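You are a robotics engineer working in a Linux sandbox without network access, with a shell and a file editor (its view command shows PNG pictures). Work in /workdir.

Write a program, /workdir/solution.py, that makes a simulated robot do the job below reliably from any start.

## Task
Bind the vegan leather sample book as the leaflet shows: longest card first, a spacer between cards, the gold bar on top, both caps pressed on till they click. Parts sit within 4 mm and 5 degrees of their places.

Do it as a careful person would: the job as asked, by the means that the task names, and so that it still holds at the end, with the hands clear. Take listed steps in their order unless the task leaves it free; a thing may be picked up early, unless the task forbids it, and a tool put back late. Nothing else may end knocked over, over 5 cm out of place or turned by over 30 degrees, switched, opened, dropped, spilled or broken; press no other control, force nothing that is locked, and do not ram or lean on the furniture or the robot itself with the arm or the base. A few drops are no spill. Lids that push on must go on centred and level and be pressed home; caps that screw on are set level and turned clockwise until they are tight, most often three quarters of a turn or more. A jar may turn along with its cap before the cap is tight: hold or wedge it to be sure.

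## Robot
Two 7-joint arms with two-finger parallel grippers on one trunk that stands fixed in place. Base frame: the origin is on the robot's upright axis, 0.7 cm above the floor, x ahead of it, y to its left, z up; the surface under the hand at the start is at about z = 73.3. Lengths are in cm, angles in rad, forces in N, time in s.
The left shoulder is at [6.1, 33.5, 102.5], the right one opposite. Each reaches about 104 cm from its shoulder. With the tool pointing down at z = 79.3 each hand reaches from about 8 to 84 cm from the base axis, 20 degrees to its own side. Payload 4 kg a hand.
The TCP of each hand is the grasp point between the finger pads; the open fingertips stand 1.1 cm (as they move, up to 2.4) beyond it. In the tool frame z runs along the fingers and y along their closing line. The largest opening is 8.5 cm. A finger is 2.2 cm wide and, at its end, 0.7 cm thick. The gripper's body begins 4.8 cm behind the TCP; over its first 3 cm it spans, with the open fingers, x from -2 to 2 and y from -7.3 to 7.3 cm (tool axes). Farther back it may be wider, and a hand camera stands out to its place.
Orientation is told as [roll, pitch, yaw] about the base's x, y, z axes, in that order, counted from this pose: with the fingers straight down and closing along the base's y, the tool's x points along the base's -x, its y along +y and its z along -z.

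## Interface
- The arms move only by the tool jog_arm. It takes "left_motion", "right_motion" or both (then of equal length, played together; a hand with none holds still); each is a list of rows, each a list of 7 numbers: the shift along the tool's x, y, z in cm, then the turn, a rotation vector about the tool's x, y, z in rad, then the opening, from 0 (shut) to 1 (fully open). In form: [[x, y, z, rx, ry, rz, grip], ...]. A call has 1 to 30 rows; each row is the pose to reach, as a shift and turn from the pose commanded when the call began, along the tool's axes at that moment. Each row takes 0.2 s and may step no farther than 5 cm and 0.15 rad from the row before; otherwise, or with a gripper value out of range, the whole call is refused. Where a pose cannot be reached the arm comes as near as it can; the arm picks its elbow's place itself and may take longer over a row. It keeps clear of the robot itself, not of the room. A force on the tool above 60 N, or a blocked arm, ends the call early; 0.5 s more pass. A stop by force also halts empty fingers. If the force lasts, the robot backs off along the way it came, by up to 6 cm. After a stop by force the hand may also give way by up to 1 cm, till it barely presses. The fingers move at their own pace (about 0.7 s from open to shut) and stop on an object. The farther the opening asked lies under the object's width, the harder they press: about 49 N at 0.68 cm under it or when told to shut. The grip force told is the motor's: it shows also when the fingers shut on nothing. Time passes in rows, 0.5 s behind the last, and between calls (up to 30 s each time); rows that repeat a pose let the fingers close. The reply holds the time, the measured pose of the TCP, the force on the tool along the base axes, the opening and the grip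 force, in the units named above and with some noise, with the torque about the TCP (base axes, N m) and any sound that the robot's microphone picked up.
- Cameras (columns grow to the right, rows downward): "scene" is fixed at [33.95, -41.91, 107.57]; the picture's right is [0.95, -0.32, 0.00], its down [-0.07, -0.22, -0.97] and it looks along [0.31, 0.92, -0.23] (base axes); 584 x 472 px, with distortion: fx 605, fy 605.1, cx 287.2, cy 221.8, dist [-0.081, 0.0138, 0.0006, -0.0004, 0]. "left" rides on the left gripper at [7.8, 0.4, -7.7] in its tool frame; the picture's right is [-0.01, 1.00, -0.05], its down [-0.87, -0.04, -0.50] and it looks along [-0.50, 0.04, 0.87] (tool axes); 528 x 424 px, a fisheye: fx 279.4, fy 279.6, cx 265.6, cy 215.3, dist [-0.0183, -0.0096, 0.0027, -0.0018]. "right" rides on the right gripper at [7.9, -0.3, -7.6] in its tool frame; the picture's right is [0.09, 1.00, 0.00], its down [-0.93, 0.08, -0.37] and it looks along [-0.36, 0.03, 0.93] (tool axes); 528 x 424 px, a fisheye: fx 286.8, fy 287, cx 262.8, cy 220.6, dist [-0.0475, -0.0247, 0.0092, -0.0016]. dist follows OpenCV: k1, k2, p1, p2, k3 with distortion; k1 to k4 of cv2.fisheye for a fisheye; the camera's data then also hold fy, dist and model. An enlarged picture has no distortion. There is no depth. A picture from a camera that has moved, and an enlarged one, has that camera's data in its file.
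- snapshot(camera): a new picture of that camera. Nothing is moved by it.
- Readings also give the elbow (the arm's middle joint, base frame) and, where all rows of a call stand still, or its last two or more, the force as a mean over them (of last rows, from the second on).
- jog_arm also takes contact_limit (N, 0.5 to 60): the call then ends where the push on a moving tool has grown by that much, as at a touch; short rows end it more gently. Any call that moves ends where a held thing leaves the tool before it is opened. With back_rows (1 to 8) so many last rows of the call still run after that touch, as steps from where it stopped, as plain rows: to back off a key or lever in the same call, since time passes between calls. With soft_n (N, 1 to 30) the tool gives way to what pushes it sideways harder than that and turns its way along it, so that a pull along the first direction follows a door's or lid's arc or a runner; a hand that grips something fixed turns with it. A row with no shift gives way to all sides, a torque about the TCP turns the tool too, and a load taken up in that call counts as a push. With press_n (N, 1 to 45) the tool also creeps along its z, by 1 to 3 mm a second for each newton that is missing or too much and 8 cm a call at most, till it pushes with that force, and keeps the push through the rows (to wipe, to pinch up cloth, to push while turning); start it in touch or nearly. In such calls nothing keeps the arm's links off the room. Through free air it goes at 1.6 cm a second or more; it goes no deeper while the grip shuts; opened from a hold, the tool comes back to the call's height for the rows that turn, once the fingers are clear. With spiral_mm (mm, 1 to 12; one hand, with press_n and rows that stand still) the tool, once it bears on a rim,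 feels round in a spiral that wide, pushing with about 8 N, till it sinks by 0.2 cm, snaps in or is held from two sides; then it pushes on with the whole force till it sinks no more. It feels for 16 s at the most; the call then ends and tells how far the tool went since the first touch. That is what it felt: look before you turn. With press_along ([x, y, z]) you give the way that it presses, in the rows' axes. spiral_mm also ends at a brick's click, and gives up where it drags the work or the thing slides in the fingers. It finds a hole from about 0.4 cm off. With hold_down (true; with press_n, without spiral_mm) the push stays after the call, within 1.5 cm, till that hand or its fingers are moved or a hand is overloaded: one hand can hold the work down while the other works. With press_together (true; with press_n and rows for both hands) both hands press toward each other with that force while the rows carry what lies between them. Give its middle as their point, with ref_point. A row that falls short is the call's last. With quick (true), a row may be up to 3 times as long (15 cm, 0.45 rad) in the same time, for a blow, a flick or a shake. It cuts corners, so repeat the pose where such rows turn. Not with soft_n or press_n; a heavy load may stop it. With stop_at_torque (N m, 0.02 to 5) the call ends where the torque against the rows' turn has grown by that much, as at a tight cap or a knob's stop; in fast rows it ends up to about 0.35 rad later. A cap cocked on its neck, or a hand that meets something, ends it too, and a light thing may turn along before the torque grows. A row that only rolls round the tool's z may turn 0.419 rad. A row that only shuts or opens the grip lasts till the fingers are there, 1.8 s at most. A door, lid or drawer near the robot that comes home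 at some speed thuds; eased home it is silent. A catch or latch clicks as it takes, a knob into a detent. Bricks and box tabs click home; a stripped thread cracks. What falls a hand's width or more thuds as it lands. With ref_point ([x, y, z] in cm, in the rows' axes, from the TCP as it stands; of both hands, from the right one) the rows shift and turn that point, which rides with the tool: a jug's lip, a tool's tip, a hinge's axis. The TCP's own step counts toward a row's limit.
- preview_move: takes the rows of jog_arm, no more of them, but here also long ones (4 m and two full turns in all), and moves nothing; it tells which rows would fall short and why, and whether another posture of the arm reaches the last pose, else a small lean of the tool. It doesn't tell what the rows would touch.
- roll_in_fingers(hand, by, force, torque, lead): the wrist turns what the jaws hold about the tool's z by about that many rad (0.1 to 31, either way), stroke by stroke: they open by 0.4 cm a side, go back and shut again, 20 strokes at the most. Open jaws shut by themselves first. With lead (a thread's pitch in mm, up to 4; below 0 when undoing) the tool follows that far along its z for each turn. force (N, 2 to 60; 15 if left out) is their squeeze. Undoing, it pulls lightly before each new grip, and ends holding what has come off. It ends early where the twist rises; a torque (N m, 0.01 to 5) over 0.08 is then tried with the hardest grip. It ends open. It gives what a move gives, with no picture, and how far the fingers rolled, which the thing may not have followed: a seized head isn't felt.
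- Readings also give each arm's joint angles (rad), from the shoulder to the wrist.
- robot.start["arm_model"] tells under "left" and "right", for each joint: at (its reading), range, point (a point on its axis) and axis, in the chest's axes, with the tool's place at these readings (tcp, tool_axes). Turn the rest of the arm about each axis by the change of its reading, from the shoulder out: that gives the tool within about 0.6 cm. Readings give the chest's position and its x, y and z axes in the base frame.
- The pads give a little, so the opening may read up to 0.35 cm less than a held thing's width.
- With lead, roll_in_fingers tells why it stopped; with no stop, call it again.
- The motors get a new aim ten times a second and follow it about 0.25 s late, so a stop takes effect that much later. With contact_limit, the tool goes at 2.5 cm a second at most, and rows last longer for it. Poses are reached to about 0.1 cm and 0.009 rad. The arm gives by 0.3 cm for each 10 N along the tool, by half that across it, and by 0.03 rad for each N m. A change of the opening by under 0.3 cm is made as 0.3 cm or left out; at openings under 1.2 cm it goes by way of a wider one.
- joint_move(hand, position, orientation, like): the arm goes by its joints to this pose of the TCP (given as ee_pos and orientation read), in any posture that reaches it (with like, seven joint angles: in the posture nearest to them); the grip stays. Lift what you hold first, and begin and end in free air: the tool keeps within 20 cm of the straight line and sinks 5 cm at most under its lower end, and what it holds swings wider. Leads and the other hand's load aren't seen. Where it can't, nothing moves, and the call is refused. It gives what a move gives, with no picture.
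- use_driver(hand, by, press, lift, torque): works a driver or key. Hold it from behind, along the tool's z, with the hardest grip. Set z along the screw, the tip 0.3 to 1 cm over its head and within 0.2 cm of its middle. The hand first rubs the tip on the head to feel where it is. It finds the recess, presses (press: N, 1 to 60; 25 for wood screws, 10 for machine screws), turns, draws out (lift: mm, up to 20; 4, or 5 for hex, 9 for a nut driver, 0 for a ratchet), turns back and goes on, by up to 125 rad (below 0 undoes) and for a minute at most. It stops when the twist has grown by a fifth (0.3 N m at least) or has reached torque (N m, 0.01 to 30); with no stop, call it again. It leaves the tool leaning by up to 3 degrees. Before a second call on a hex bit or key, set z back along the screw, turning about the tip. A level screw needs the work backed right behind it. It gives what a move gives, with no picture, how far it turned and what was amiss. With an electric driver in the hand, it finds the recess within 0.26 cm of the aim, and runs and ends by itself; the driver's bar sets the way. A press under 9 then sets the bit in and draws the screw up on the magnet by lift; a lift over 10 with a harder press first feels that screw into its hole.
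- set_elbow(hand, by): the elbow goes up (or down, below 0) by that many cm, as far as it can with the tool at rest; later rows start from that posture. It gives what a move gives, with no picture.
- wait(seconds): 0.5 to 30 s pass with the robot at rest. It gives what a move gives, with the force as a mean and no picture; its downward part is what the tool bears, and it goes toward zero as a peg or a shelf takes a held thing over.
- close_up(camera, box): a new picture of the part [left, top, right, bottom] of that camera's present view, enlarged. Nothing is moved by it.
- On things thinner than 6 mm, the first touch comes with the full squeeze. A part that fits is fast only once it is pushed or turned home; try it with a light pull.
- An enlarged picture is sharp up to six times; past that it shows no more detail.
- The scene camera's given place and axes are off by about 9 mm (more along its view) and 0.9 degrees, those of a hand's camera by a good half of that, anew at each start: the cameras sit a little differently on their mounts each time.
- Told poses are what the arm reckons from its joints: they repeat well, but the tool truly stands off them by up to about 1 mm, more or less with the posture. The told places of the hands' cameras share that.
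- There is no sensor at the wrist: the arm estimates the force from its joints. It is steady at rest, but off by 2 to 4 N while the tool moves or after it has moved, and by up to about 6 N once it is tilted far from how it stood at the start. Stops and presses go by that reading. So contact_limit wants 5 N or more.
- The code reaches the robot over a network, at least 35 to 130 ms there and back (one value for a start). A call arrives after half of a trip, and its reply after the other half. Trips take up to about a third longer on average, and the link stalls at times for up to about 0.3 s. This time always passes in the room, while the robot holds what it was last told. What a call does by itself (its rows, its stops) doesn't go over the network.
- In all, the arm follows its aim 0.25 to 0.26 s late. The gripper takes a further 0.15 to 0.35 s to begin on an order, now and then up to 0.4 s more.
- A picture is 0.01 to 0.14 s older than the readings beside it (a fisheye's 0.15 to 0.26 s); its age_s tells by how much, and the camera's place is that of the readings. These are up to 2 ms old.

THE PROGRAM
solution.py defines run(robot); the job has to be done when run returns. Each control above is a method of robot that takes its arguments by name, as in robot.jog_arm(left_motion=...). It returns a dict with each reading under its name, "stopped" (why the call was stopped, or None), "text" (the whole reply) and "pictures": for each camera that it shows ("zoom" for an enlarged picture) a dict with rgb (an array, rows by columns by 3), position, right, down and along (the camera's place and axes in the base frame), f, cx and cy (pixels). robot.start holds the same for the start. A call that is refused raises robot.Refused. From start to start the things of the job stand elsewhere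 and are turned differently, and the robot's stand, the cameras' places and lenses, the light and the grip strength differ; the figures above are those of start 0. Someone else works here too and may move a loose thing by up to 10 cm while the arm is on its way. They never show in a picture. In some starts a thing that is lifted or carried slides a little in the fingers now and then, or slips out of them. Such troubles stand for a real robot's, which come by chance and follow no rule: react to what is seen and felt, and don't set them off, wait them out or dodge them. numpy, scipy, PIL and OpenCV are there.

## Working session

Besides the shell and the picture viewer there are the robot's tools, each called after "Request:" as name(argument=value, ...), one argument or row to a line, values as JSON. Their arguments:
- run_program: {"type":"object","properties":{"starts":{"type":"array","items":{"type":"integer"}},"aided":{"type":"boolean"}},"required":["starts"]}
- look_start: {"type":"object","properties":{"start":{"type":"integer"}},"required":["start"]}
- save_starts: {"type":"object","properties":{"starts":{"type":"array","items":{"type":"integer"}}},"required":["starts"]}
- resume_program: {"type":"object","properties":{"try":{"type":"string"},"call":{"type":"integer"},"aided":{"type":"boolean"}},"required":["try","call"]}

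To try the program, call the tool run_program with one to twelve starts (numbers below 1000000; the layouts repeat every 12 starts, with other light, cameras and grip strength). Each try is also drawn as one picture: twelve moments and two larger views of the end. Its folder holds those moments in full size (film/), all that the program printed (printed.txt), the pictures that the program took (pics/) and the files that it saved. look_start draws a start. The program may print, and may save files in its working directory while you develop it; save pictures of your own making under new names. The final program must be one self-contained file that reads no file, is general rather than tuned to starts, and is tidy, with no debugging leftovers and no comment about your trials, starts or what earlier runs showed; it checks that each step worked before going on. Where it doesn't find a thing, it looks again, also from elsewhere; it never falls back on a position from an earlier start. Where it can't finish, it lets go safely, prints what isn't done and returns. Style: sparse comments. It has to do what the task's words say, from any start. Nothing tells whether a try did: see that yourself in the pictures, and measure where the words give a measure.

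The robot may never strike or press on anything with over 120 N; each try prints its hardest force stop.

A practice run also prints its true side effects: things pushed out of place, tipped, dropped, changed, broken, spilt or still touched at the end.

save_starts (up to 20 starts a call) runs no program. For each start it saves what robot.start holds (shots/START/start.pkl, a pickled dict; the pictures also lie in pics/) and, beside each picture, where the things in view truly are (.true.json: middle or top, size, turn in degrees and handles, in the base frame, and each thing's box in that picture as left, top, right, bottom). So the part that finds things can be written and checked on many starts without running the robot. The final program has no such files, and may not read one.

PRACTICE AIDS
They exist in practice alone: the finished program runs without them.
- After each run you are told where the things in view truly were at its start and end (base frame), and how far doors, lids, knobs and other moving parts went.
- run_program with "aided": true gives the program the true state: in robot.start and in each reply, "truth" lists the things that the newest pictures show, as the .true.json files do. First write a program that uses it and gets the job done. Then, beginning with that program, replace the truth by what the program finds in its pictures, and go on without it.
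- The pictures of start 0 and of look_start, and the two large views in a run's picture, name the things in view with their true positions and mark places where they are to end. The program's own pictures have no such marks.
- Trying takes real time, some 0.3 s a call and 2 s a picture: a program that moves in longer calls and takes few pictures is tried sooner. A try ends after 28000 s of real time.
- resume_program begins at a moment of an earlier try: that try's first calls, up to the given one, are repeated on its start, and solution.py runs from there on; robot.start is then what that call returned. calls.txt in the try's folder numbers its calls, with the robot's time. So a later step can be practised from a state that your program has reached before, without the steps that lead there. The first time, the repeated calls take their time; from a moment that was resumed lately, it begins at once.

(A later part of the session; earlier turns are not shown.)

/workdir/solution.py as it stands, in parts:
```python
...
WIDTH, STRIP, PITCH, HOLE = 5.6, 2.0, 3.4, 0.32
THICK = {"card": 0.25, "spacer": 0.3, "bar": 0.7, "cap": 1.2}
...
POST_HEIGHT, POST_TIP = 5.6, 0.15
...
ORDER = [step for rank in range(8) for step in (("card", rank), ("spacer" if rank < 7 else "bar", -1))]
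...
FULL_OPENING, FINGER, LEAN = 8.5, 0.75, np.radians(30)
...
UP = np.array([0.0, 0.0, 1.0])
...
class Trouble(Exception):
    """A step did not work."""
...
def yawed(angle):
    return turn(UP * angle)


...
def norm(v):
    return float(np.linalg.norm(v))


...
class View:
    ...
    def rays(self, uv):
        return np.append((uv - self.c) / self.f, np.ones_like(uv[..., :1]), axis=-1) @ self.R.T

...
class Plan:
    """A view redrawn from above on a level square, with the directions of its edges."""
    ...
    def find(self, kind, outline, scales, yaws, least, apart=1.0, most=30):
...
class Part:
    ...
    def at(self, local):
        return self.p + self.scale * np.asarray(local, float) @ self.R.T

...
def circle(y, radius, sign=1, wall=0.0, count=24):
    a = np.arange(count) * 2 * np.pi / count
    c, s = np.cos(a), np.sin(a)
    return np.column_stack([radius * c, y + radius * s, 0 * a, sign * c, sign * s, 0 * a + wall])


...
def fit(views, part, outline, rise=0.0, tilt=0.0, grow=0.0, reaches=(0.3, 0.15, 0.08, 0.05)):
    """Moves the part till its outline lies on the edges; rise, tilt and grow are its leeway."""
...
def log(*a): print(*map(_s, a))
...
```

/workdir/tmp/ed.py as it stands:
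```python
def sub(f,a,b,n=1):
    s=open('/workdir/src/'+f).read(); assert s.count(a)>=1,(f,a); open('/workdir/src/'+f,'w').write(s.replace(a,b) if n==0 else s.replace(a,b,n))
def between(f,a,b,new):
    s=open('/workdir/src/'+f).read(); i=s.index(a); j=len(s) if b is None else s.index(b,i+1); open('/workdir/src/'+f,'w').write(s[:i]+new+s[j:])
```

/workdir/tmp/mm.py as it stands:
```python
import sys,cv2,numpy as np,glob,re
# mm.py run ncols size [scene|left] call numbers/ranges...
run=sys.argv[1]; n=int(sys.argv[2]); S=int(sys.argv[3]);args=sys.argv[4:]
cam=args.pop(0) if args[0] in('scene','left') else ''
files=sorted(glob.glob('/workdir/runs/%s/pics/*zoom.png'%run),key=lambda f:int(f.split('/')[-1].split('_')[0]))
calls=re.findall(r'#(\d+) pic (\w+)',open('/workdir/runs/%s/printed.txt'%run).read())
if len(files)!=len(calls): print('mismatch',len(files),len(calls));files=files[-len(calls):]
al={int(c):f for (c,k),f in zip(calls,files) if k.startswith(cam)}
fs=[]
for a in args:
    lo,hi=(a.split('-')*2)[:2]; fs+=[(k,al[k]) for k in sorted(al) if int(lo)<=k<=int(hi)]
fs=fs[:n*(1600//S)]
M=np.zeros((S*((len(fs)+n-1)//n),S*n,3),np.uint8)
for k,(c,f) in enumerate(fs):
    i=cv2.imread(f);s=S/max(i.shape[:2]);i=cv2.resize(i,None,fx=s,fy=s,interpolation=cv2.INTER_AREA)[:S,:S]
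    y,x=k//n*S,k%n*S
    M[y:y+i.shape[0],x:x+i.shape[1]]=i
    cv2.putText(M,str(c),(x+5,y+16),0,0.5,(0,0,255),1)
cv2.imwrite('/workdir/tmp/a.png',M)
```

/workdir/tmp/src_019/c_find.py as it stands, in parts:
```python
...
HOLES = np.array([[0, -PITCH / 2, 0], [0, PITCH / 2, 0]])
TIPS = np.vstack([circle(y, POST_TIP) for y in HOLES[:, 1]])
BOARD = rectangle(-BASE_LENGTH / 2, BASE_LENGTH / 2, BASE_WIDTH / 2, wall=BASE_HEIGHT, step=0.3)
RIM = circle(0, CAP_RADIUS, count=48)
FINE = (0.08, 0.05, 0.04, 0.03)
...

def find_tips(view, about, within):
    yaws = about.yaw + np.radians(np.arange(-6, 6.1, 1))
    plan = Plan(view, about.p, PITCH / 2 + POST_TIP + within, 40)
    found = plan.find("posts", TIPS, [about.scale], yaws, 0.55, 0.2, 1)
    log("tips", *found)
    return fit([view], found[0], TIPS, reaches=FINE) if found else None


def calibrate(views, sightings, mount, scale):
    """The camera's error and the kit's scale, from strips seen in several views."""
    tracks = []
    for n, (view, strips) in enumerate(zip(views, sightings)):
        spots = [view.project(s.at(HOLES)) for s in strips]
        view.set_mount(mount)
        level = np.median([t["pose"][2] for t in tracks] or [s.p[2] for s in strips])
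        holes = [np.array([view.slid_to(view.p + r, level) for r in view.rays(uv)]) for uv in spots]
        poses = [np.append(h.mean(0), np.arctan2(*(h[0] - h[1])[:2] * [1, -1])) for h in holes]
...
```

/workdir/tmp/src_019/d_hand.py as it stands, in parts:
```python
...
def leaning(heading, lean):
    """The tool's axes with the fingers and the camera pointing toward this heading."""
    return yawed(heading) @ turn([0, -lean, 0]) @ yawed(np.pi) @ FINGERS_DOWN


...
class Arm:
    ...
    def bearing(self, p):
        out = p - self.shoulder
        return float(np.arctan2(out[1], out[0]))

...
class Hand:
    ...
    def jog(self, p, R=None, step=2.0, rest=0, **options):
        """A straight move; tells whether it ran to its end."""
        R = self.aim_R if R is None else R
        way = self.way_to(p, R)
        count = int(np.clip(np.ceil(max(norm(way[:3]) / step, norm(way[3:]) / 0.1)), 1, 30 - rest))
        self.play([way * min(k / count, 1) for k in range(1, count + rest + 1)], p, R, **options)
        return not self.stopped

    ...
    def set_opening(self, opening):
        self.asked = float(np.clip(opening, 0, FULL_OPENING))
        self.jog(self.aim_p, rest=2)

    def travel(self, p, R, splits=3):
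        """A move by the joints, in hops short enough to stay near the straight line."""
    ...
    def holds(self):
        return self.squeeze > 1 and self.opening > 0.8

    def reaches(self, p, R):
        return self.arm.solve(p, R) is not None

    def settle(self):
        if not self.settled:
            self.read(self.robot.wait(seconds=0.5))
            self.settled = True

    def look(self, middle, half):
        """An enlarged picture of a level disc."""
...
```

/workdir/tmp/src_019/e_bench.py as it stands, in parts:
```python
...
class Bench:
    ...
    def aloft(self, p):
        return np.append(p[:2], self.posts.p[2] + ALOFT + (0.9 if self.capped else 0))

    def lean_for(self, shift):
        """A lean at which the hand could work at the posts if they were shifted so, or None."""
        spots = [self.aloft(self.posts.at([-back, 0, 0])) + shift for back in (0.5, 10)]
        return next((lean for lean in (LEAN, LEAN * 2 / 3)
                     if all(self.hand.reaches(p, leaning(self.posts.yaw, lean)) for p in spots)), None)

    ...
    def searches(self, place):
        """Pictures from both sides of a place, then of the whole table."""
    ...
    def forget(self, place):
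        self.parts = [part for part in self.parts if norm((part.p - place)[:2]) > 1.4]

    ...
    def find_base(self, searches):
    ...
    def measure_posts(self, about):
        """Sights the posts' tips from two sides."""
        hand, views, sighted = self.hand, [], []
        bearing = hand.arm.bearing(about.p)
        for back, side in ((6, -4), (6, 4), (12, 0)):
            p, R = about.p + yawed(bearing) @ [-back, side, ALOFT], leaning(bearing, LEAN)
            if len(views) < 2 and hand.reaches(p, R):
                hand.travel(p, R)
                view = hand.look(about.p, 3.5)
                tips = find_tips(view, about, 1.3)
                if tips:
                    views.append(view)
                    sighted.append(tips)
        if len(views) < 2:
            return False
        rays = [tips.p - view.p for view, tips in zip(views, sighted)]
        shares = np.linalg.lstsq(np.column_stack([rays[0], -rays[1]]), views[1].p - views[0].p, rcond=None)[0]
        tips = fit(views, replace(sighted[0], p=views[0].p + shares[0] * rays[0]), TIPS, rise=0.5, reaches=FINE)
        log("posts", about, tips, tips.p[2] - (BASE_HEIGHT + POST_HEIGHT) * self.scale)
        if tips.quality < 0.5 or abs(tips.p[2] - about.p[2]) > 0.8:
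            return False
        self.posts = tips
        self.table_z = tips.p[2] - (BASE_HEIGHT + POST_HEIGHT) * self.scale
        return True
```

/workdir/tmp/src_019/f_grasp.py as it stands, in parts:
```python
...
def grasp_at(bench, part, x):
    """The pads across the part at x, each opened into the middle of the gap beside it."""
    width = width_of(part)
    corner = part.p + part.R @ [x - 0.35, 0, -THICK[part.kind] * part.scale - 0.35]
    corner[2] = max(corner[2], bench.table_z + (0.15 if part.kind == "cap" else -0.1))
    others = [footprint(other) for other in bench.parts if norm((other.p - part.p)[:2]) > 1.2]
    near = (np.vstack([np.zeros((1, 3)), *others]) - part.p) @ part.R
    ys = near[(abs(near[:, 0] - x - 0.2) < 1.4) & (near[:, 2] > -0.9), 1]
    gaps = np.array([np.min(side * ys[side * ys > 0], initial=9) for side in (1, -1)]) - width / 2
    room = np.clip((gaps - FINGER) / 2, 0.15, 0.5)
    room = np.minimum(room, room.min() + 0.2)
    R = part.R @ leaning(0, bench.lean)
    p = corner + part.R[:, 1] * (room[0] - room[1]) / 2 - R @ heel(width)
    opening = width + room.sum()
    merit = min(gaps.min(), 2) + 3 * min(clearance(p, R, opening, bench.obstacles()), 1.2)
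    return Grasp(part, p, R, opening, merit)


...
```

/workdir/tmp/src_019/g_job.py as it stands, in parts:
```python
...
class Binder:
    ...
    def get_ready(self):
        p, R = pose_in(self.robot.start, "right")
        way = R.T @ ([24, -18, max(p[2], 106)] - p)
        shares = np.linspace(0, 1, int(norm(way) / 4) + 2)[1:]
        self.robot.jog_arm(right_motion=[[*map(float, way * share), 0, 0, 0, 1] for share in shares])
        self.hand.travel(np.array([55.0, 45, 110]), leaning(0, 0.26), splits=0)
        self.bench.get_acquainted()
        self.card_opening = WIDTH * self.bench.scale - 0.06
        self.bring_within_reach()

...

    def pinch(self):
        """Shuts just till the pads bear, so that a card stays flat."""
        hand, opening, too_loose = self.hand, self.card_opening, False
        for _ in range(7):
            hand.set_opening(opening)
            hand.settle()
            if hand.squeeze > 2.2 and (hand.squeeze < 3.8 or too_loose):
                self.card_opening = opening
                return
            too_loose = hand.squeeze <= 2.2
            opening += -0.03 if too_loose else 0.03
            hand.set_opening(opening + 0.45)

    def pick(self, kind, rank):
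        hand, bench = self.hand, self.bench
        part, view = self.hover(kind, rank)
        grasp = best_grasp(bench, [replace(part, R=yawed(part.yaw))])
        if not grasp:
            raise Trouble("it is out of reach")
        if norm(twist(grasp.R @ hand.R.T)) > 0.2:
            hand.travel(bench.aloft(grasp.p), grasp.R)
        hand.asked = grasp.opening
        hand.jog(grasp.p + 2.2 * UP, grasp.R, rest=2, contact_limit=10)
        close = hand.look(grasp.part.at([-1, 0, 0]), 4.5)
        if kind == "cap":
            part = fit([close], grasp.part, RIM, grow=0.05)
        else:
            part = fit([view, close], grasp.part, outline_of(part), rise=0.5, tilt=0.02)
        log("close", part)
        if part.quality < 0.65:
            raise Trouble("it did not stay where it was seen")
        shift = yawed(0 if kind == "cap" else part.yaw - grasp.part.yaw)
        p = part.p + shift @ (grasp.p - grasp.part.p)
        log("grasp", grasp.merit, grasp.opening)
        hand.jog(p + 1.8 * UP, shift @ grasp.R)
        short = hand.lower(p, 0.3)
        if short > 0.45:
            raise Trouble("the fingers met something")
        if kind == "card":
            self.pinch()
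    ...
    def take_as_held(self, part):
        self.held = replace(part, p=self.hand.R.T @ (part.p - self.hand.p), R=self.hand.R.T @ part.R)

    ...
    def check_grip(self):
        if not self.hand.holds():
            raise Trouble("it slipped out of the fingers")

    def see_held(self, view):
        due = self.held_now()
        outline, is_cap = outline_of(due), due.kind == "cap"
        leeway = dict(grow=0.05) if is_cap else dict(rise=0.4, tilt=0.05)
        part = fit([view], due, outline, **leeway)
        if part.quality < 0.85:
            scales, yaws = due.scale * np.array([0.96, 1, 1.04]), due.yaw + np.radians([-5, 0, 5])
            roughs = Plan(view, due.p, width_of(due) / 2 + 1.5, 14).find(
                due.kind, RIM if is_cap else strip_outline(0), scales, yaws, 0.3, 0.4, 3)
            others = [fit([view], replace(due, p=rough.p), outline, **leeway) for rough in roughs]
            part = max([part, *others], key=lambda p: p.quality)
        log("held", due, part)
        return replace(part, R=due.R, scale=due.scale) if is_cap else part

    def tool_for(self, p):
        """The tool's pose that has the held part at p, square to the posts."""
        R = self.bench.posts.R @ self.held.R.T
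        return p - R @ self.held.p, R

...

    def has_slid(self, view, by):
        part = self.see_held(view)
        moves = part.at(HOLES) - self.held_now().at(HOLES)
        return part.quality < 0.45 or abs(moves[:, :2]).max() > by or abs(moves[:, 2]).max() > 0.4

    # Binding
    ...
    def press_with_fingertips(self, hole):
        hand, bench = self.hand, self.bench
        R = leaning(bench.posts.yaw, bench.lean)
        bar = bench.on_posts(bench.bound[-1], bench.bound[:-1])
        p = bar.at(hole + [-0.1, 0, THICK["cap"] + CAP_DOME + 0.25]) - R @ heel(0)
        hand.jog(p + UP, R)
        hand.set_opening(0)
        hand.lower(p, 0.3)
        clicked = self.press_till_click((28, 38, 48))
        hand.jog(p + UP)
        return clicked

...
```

View /workdir/tmp/a.png

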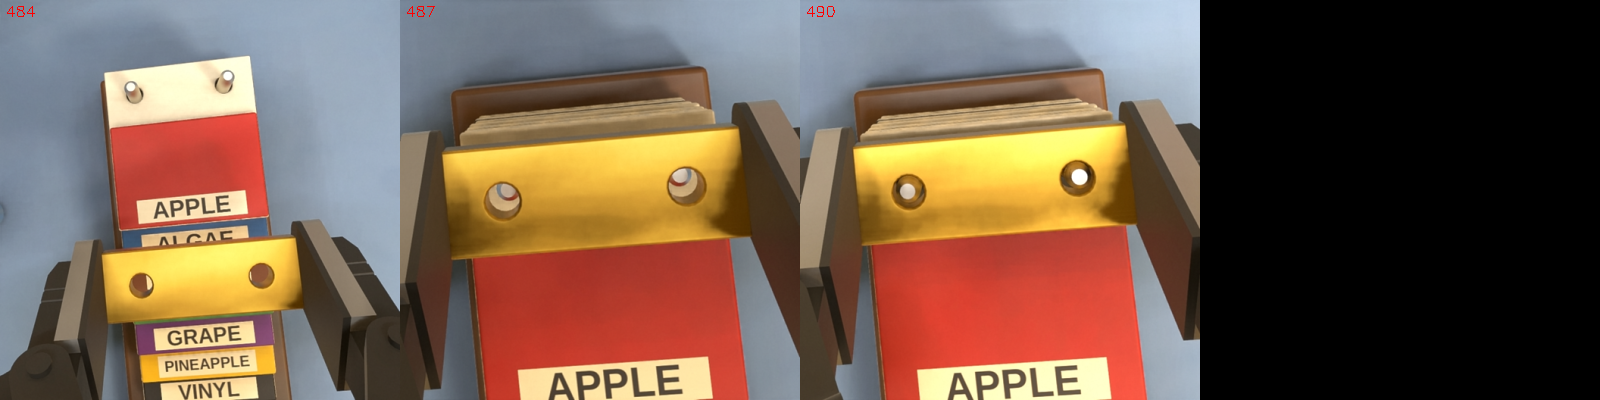

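```bash
cd /workdir && cat > tmp/e1.py <<'E'
from ed import *
between('c_find.py','def find_tips','def calibrate','''def free_tips(capped):
    return np.vstack([circle(y, POST_TIP) for y in HOLES[capped:, 1]])


def find_tips(view, about, within, capped=0):
    yaws = about.yaw + np.radians([0] if capped else np.arange(-6, 6.1, 1))
    plan = Plan(view, about.p, PITCH / 2 + POST_TIP + within, 40)
    found = plan.find("posts", free_tips(capped), [about.scale], yaws, 0.7 if capped else 0.55, 0.2, 1)
    log("tips", *found)
    return fit([view], found[0], free_tips(capped), reaches=FINE) if found else None


''')
sub('c_find.py','TIPS = np.vstack([circle(y, POST_TIP) for y in HOLES[:, 1]])\n','')
sub('e_bench.py','find_tips(view, about, 1.3)','find_tips(view, about, 1.3, self.capped)')
sub('e_bench.py','''        tips = fit(views, replace(sighted[0], p=views[0].p + shares[0] * rays[0]), TIPS, rise=0.5, reaches=FINE)
''','''        tips = replace(sighted[0], p=views[0].p + shares[0] * rays[0])
        tips = fit(views, tips, free_tips(self.capped), rise=0.5, reaches=FINE)
''')
between('g_job.py','    def pinch','    def pick','''    def pinch(self):
        """Shuts just till the pads bear, so that a card stays flat."""
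        hand, opening = self.hand, self.card_opening
        for _ in range(7):
            hand.set_opening(opening)
            squeeze = hand.squeeze
            hand.settle()
            squeeze = (squeeze + hand.squeeze) / 2
            if 1.6 < squeeze < 8:
                break
            opening += -0.028 if squeeze < 8 else 0.04
            hand.set_opening(opening + 0.45)
        if hand.holds() and not self.bench.bound:
            self.card_opening = opening

''')
sub('g_job.py','self.bench.scale - 0.06','self.bench.scale - 0.05')
sub('d_hand.py','self.squeeze > 1 and','self.squeeze > 0.8 and')
sub('g_job.py','''        leeway = dict(grow=0.05) if is_cap else dict(rise=0.4, tilt=0.05)
''','''        leeway = {"cap": dict(grow=0.05), "bar": dict(rise=0.1, tilt=0.02)}.get(due.kind, dict(rise=0.4, tilt=0.05))
''')
between('g_job.py','    def tool_for','    def has_slid','''    def axes_for(self, kind):
        """How a part of this kind is to be turned at the posts."""
        posts = self.bench.posts
        return yawed(self.hand.arm.bearing(posts.p)) if kind == "cap" else posts.R

    def tool_for(self, p):
        """The tool's pose that has the held part at p, turned for the posts."""
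        R = self.axes_for(self.held.kind) @ self.held.R.T
        return p - R @ self.held.p, R

    def line_up(self, spot):
        """Sees the held part and the posts in one picture, then holds it just over this spot."""
        hand, bench = self.hand, self.bench
        back = max(((hand.lens_p - self.held.p) @ self.held.R)[0] + 3.5, 3.0)
        over = spot + (THICK[self.held.kind] + 0.3) * UP
        for attempt in range(4):
            if attempt == 2:
                bench.find_base(bench.searches(bench.posts.at([-6, 0, 0])))
            behind = bench.posts.at(spot) - (back + 2.5 * (attempt % 2)) * self.axes_for(self.held.kind)[:, 0]
            p, R = self.tool_for(behind)
            if not hand.reaches(bench.aloft(p), R):
                continue
            hand.travel(bench.aloft(p), R)
            self.check_grip()
            view = hand.look(0.58 * behind + 0.42 * bench.posts.p, norm(behind - bench.posts.p) / 2 + 2.8)
            tips = find_tips(view, bench.posts, 0.8, bench.capped)
            if tips:
                break
        else:
            raise Trouble("the posts were not seen")
        log("posts now", tips)
        bench.posts = tips
        part = self.see_held(view)
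        if part.quality > 0.45:
            self.take_as_held(part)
        hand.jog(*self.tool_for(tips.at(over)))
        self.check_grip()

''')
sub('g_job.py','''        return part.quality < 0.45 or abs(moves[:, :2]).max() > by or abs(moves[:, 2]).max() > 0.4
''','''        tipped = part.kind == "card" and abs(moves[:, 2]).max() > 0.4
        return part.quality < 0.45 or abs(moves[:, :2]).max() > by or tipped
''')
sub('g_job.py','R = leaning(bench.posts.yaw, bench.lean)\n        bar','R = self.axes_for("cap") @ leaning(0, LEAN)\n        bar')
sub('f_grasp.py','leaning(0, bench.lean)','leaning(0, LEAN if part.kind == "cap" else bench.lean)')
sub('g_job.py','''        if part.quality < 0.65:
            raise''','''        if part.quality < 0.65:
            bench.forget(grasp.part.p)
            raise''')
sub('e_bench.py','''        spots = [self.aloft(self.posts.at([-back, 0, 0])) + shift for back in (0.5, 10)]
''','''        if len(self.bound) == len(ORDER):
            return LEAN
        spots = [self.aloft(self.posts.at([-back, 0, 0])) + shift for back in (0.5, 10)]
''')
E
cd tmp && python3 e1.py && cd .. && ./build.sh && grep -n "TIPS" solution.py; grep -n "left the" runs/0{13,14,19}*/printed.txt | cut -c1-150; cat tmp/data.py | head -40
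```

```text
runs/019_start53/printed.txt:825:  #590 joint_move [56.41, 41.3, 84.9] F [0.7, 2.5, -0.6] w 0.0 45.7 q [-0.2, 0.5, -0.0, 2.1, -0.0, -0.0, 0.0] stopped
runs/019_start56/printed.txt:330:  #232 jog_arm [68.84, 64.53, 78.47] F [-0.7, -1.0, 1.8] w 5.35 5.0 q [-0.6, 1.0, -0.1, 1.2, -0.2, 0.7, 0.7] stopped 
runs/019_start56/printed.txt:332:  #234 jog_arm [68.88, 64.51, 85.16] F [-1.7, 0.0, 1.4] w 5.23 0.1 q [-0.6, 0.9, -0.1, 1.1, -0.2, 0.8, 0.7] stopped i
runs/019_start56/printed.txt:368:  #252 jog_arm [68.72, 64.42, 78.46] F [-1.8, -2.9, 2.8] w 5.35 0.0 q [-0.6, 1.0, -0.1, 1.2, -0.2, 0.7, 0.7] stopped 
runs/019_start56/printed.txt:374:  #258 joint_move [70.83, 60.85, 85.26] F [-0.5, -1.6, 1.8] w 5.21 0.1 q [-0.6, 1.0, -0.1, 1.0, -0.2, 1.0, 1.1] stopp
runs/019_start56/printed.txt:414:  #277 jog_arm [65.7, 62.79, 78.98] F [-1.3, -1.5, 3.2] w 5.45 0.1 q [-0.7, 1.0, -0.2, 1.3, -0.2, 0.7, 1.0] stopped i
runs/019_start56/printed.txt:422:  #285 jog_arm [65.65, 62.72, 82.13] F [-1.9, 0.6, 0.0] w 5.4 0.1 q [-0.7, 0.9, -0.1, 1.2, -0.2, 0.8, 1.0] stopped in
runs/019_start56/printed.txt:460:  #304 jog_arm [66.06, 62.62, 78.86] F [-3.2, 0.4, 2.5] w 5.4 4.0 q [-0.6, 1.0, -0.1, 1.3, -0.2, 0.7, 1.0] stopped in
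runs/019_start56/printed.txt:463:  #307 jog_arm [66.09, 62.58, 78.86] F [-2.9, 0.8, 0.9] w 5.4 3.9 q [-0.6, 1.0, -0.1, 1.3, -0.2, 0.7, 1.0] stopped in
runs/019_start56/printed.txt:773:  #529 jog_arm [53.5, 64.77, 78.49] F [-2.1, -1.1, 2.8] w 5.35 9.1 q [-0.8, 0.8, -0.2, 1.7, -0.3, 0.4, 1.0] stopped i
runs/019_start56/printed.txt:775:  #531 jog_arm [53.43, 64.7, 81.86] F [-2.4, -0.5, 0.2] w 5.21 0.1 q [-0.8, 0.7, -0.2, 1.7, -0.3, 0.5, 1.0] stopped i
runs/019_start60/printed.txt:723:  #522 joint_move [68.74, 31.37, 83.73] F [-0.8, -1.4, -1.0] w 5.25 0.0 q [0.4, 0.8, 0.2, 1.4, 0.4, 0.8, -1.5] stoppe
import pickle,glob,numpy as np,cv2
def load():
    D={}
    for f in sorted(glob.glob('/workdir/runs/006_start*/ex.pkl'))+['/workdir/runs/005_start16/ex.pkl']:
        D[int(f.split('start')[1].split('/')[0])]=pickle.load(open(f,'rb'))
    return dict(sorted(D.items()))
def grid(ims,n,out='/workdir/tmp/a.png',labels=None):
    H=max(i.shape[0] for i in ims);W=max(i.shape[1] for i in ims)
    M=np.zeros((H*((len(ims)+n-1)//n),W*n,3),np.uint8)
    for k,i in enumerate(ims):
        y,x=k//n*H,k%n*W
        if i.ndim==2: i=np.dstack([i]*3)
        M[y:y+i.shape[0],x:x+i.shape[1]]=np.clip(i[:,:,::-1],0,255)
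        if labels is not None: cv2.putText(M,str(labels[k]),(x+4,y+14),0,0.45,(0,0,255),1)
    cv2.imwrite(out,M)
```

```bash
cd /workdir/tmp && python3 mm.py 019_start53 3 530 left 1-16
```

```text
(no output)
```

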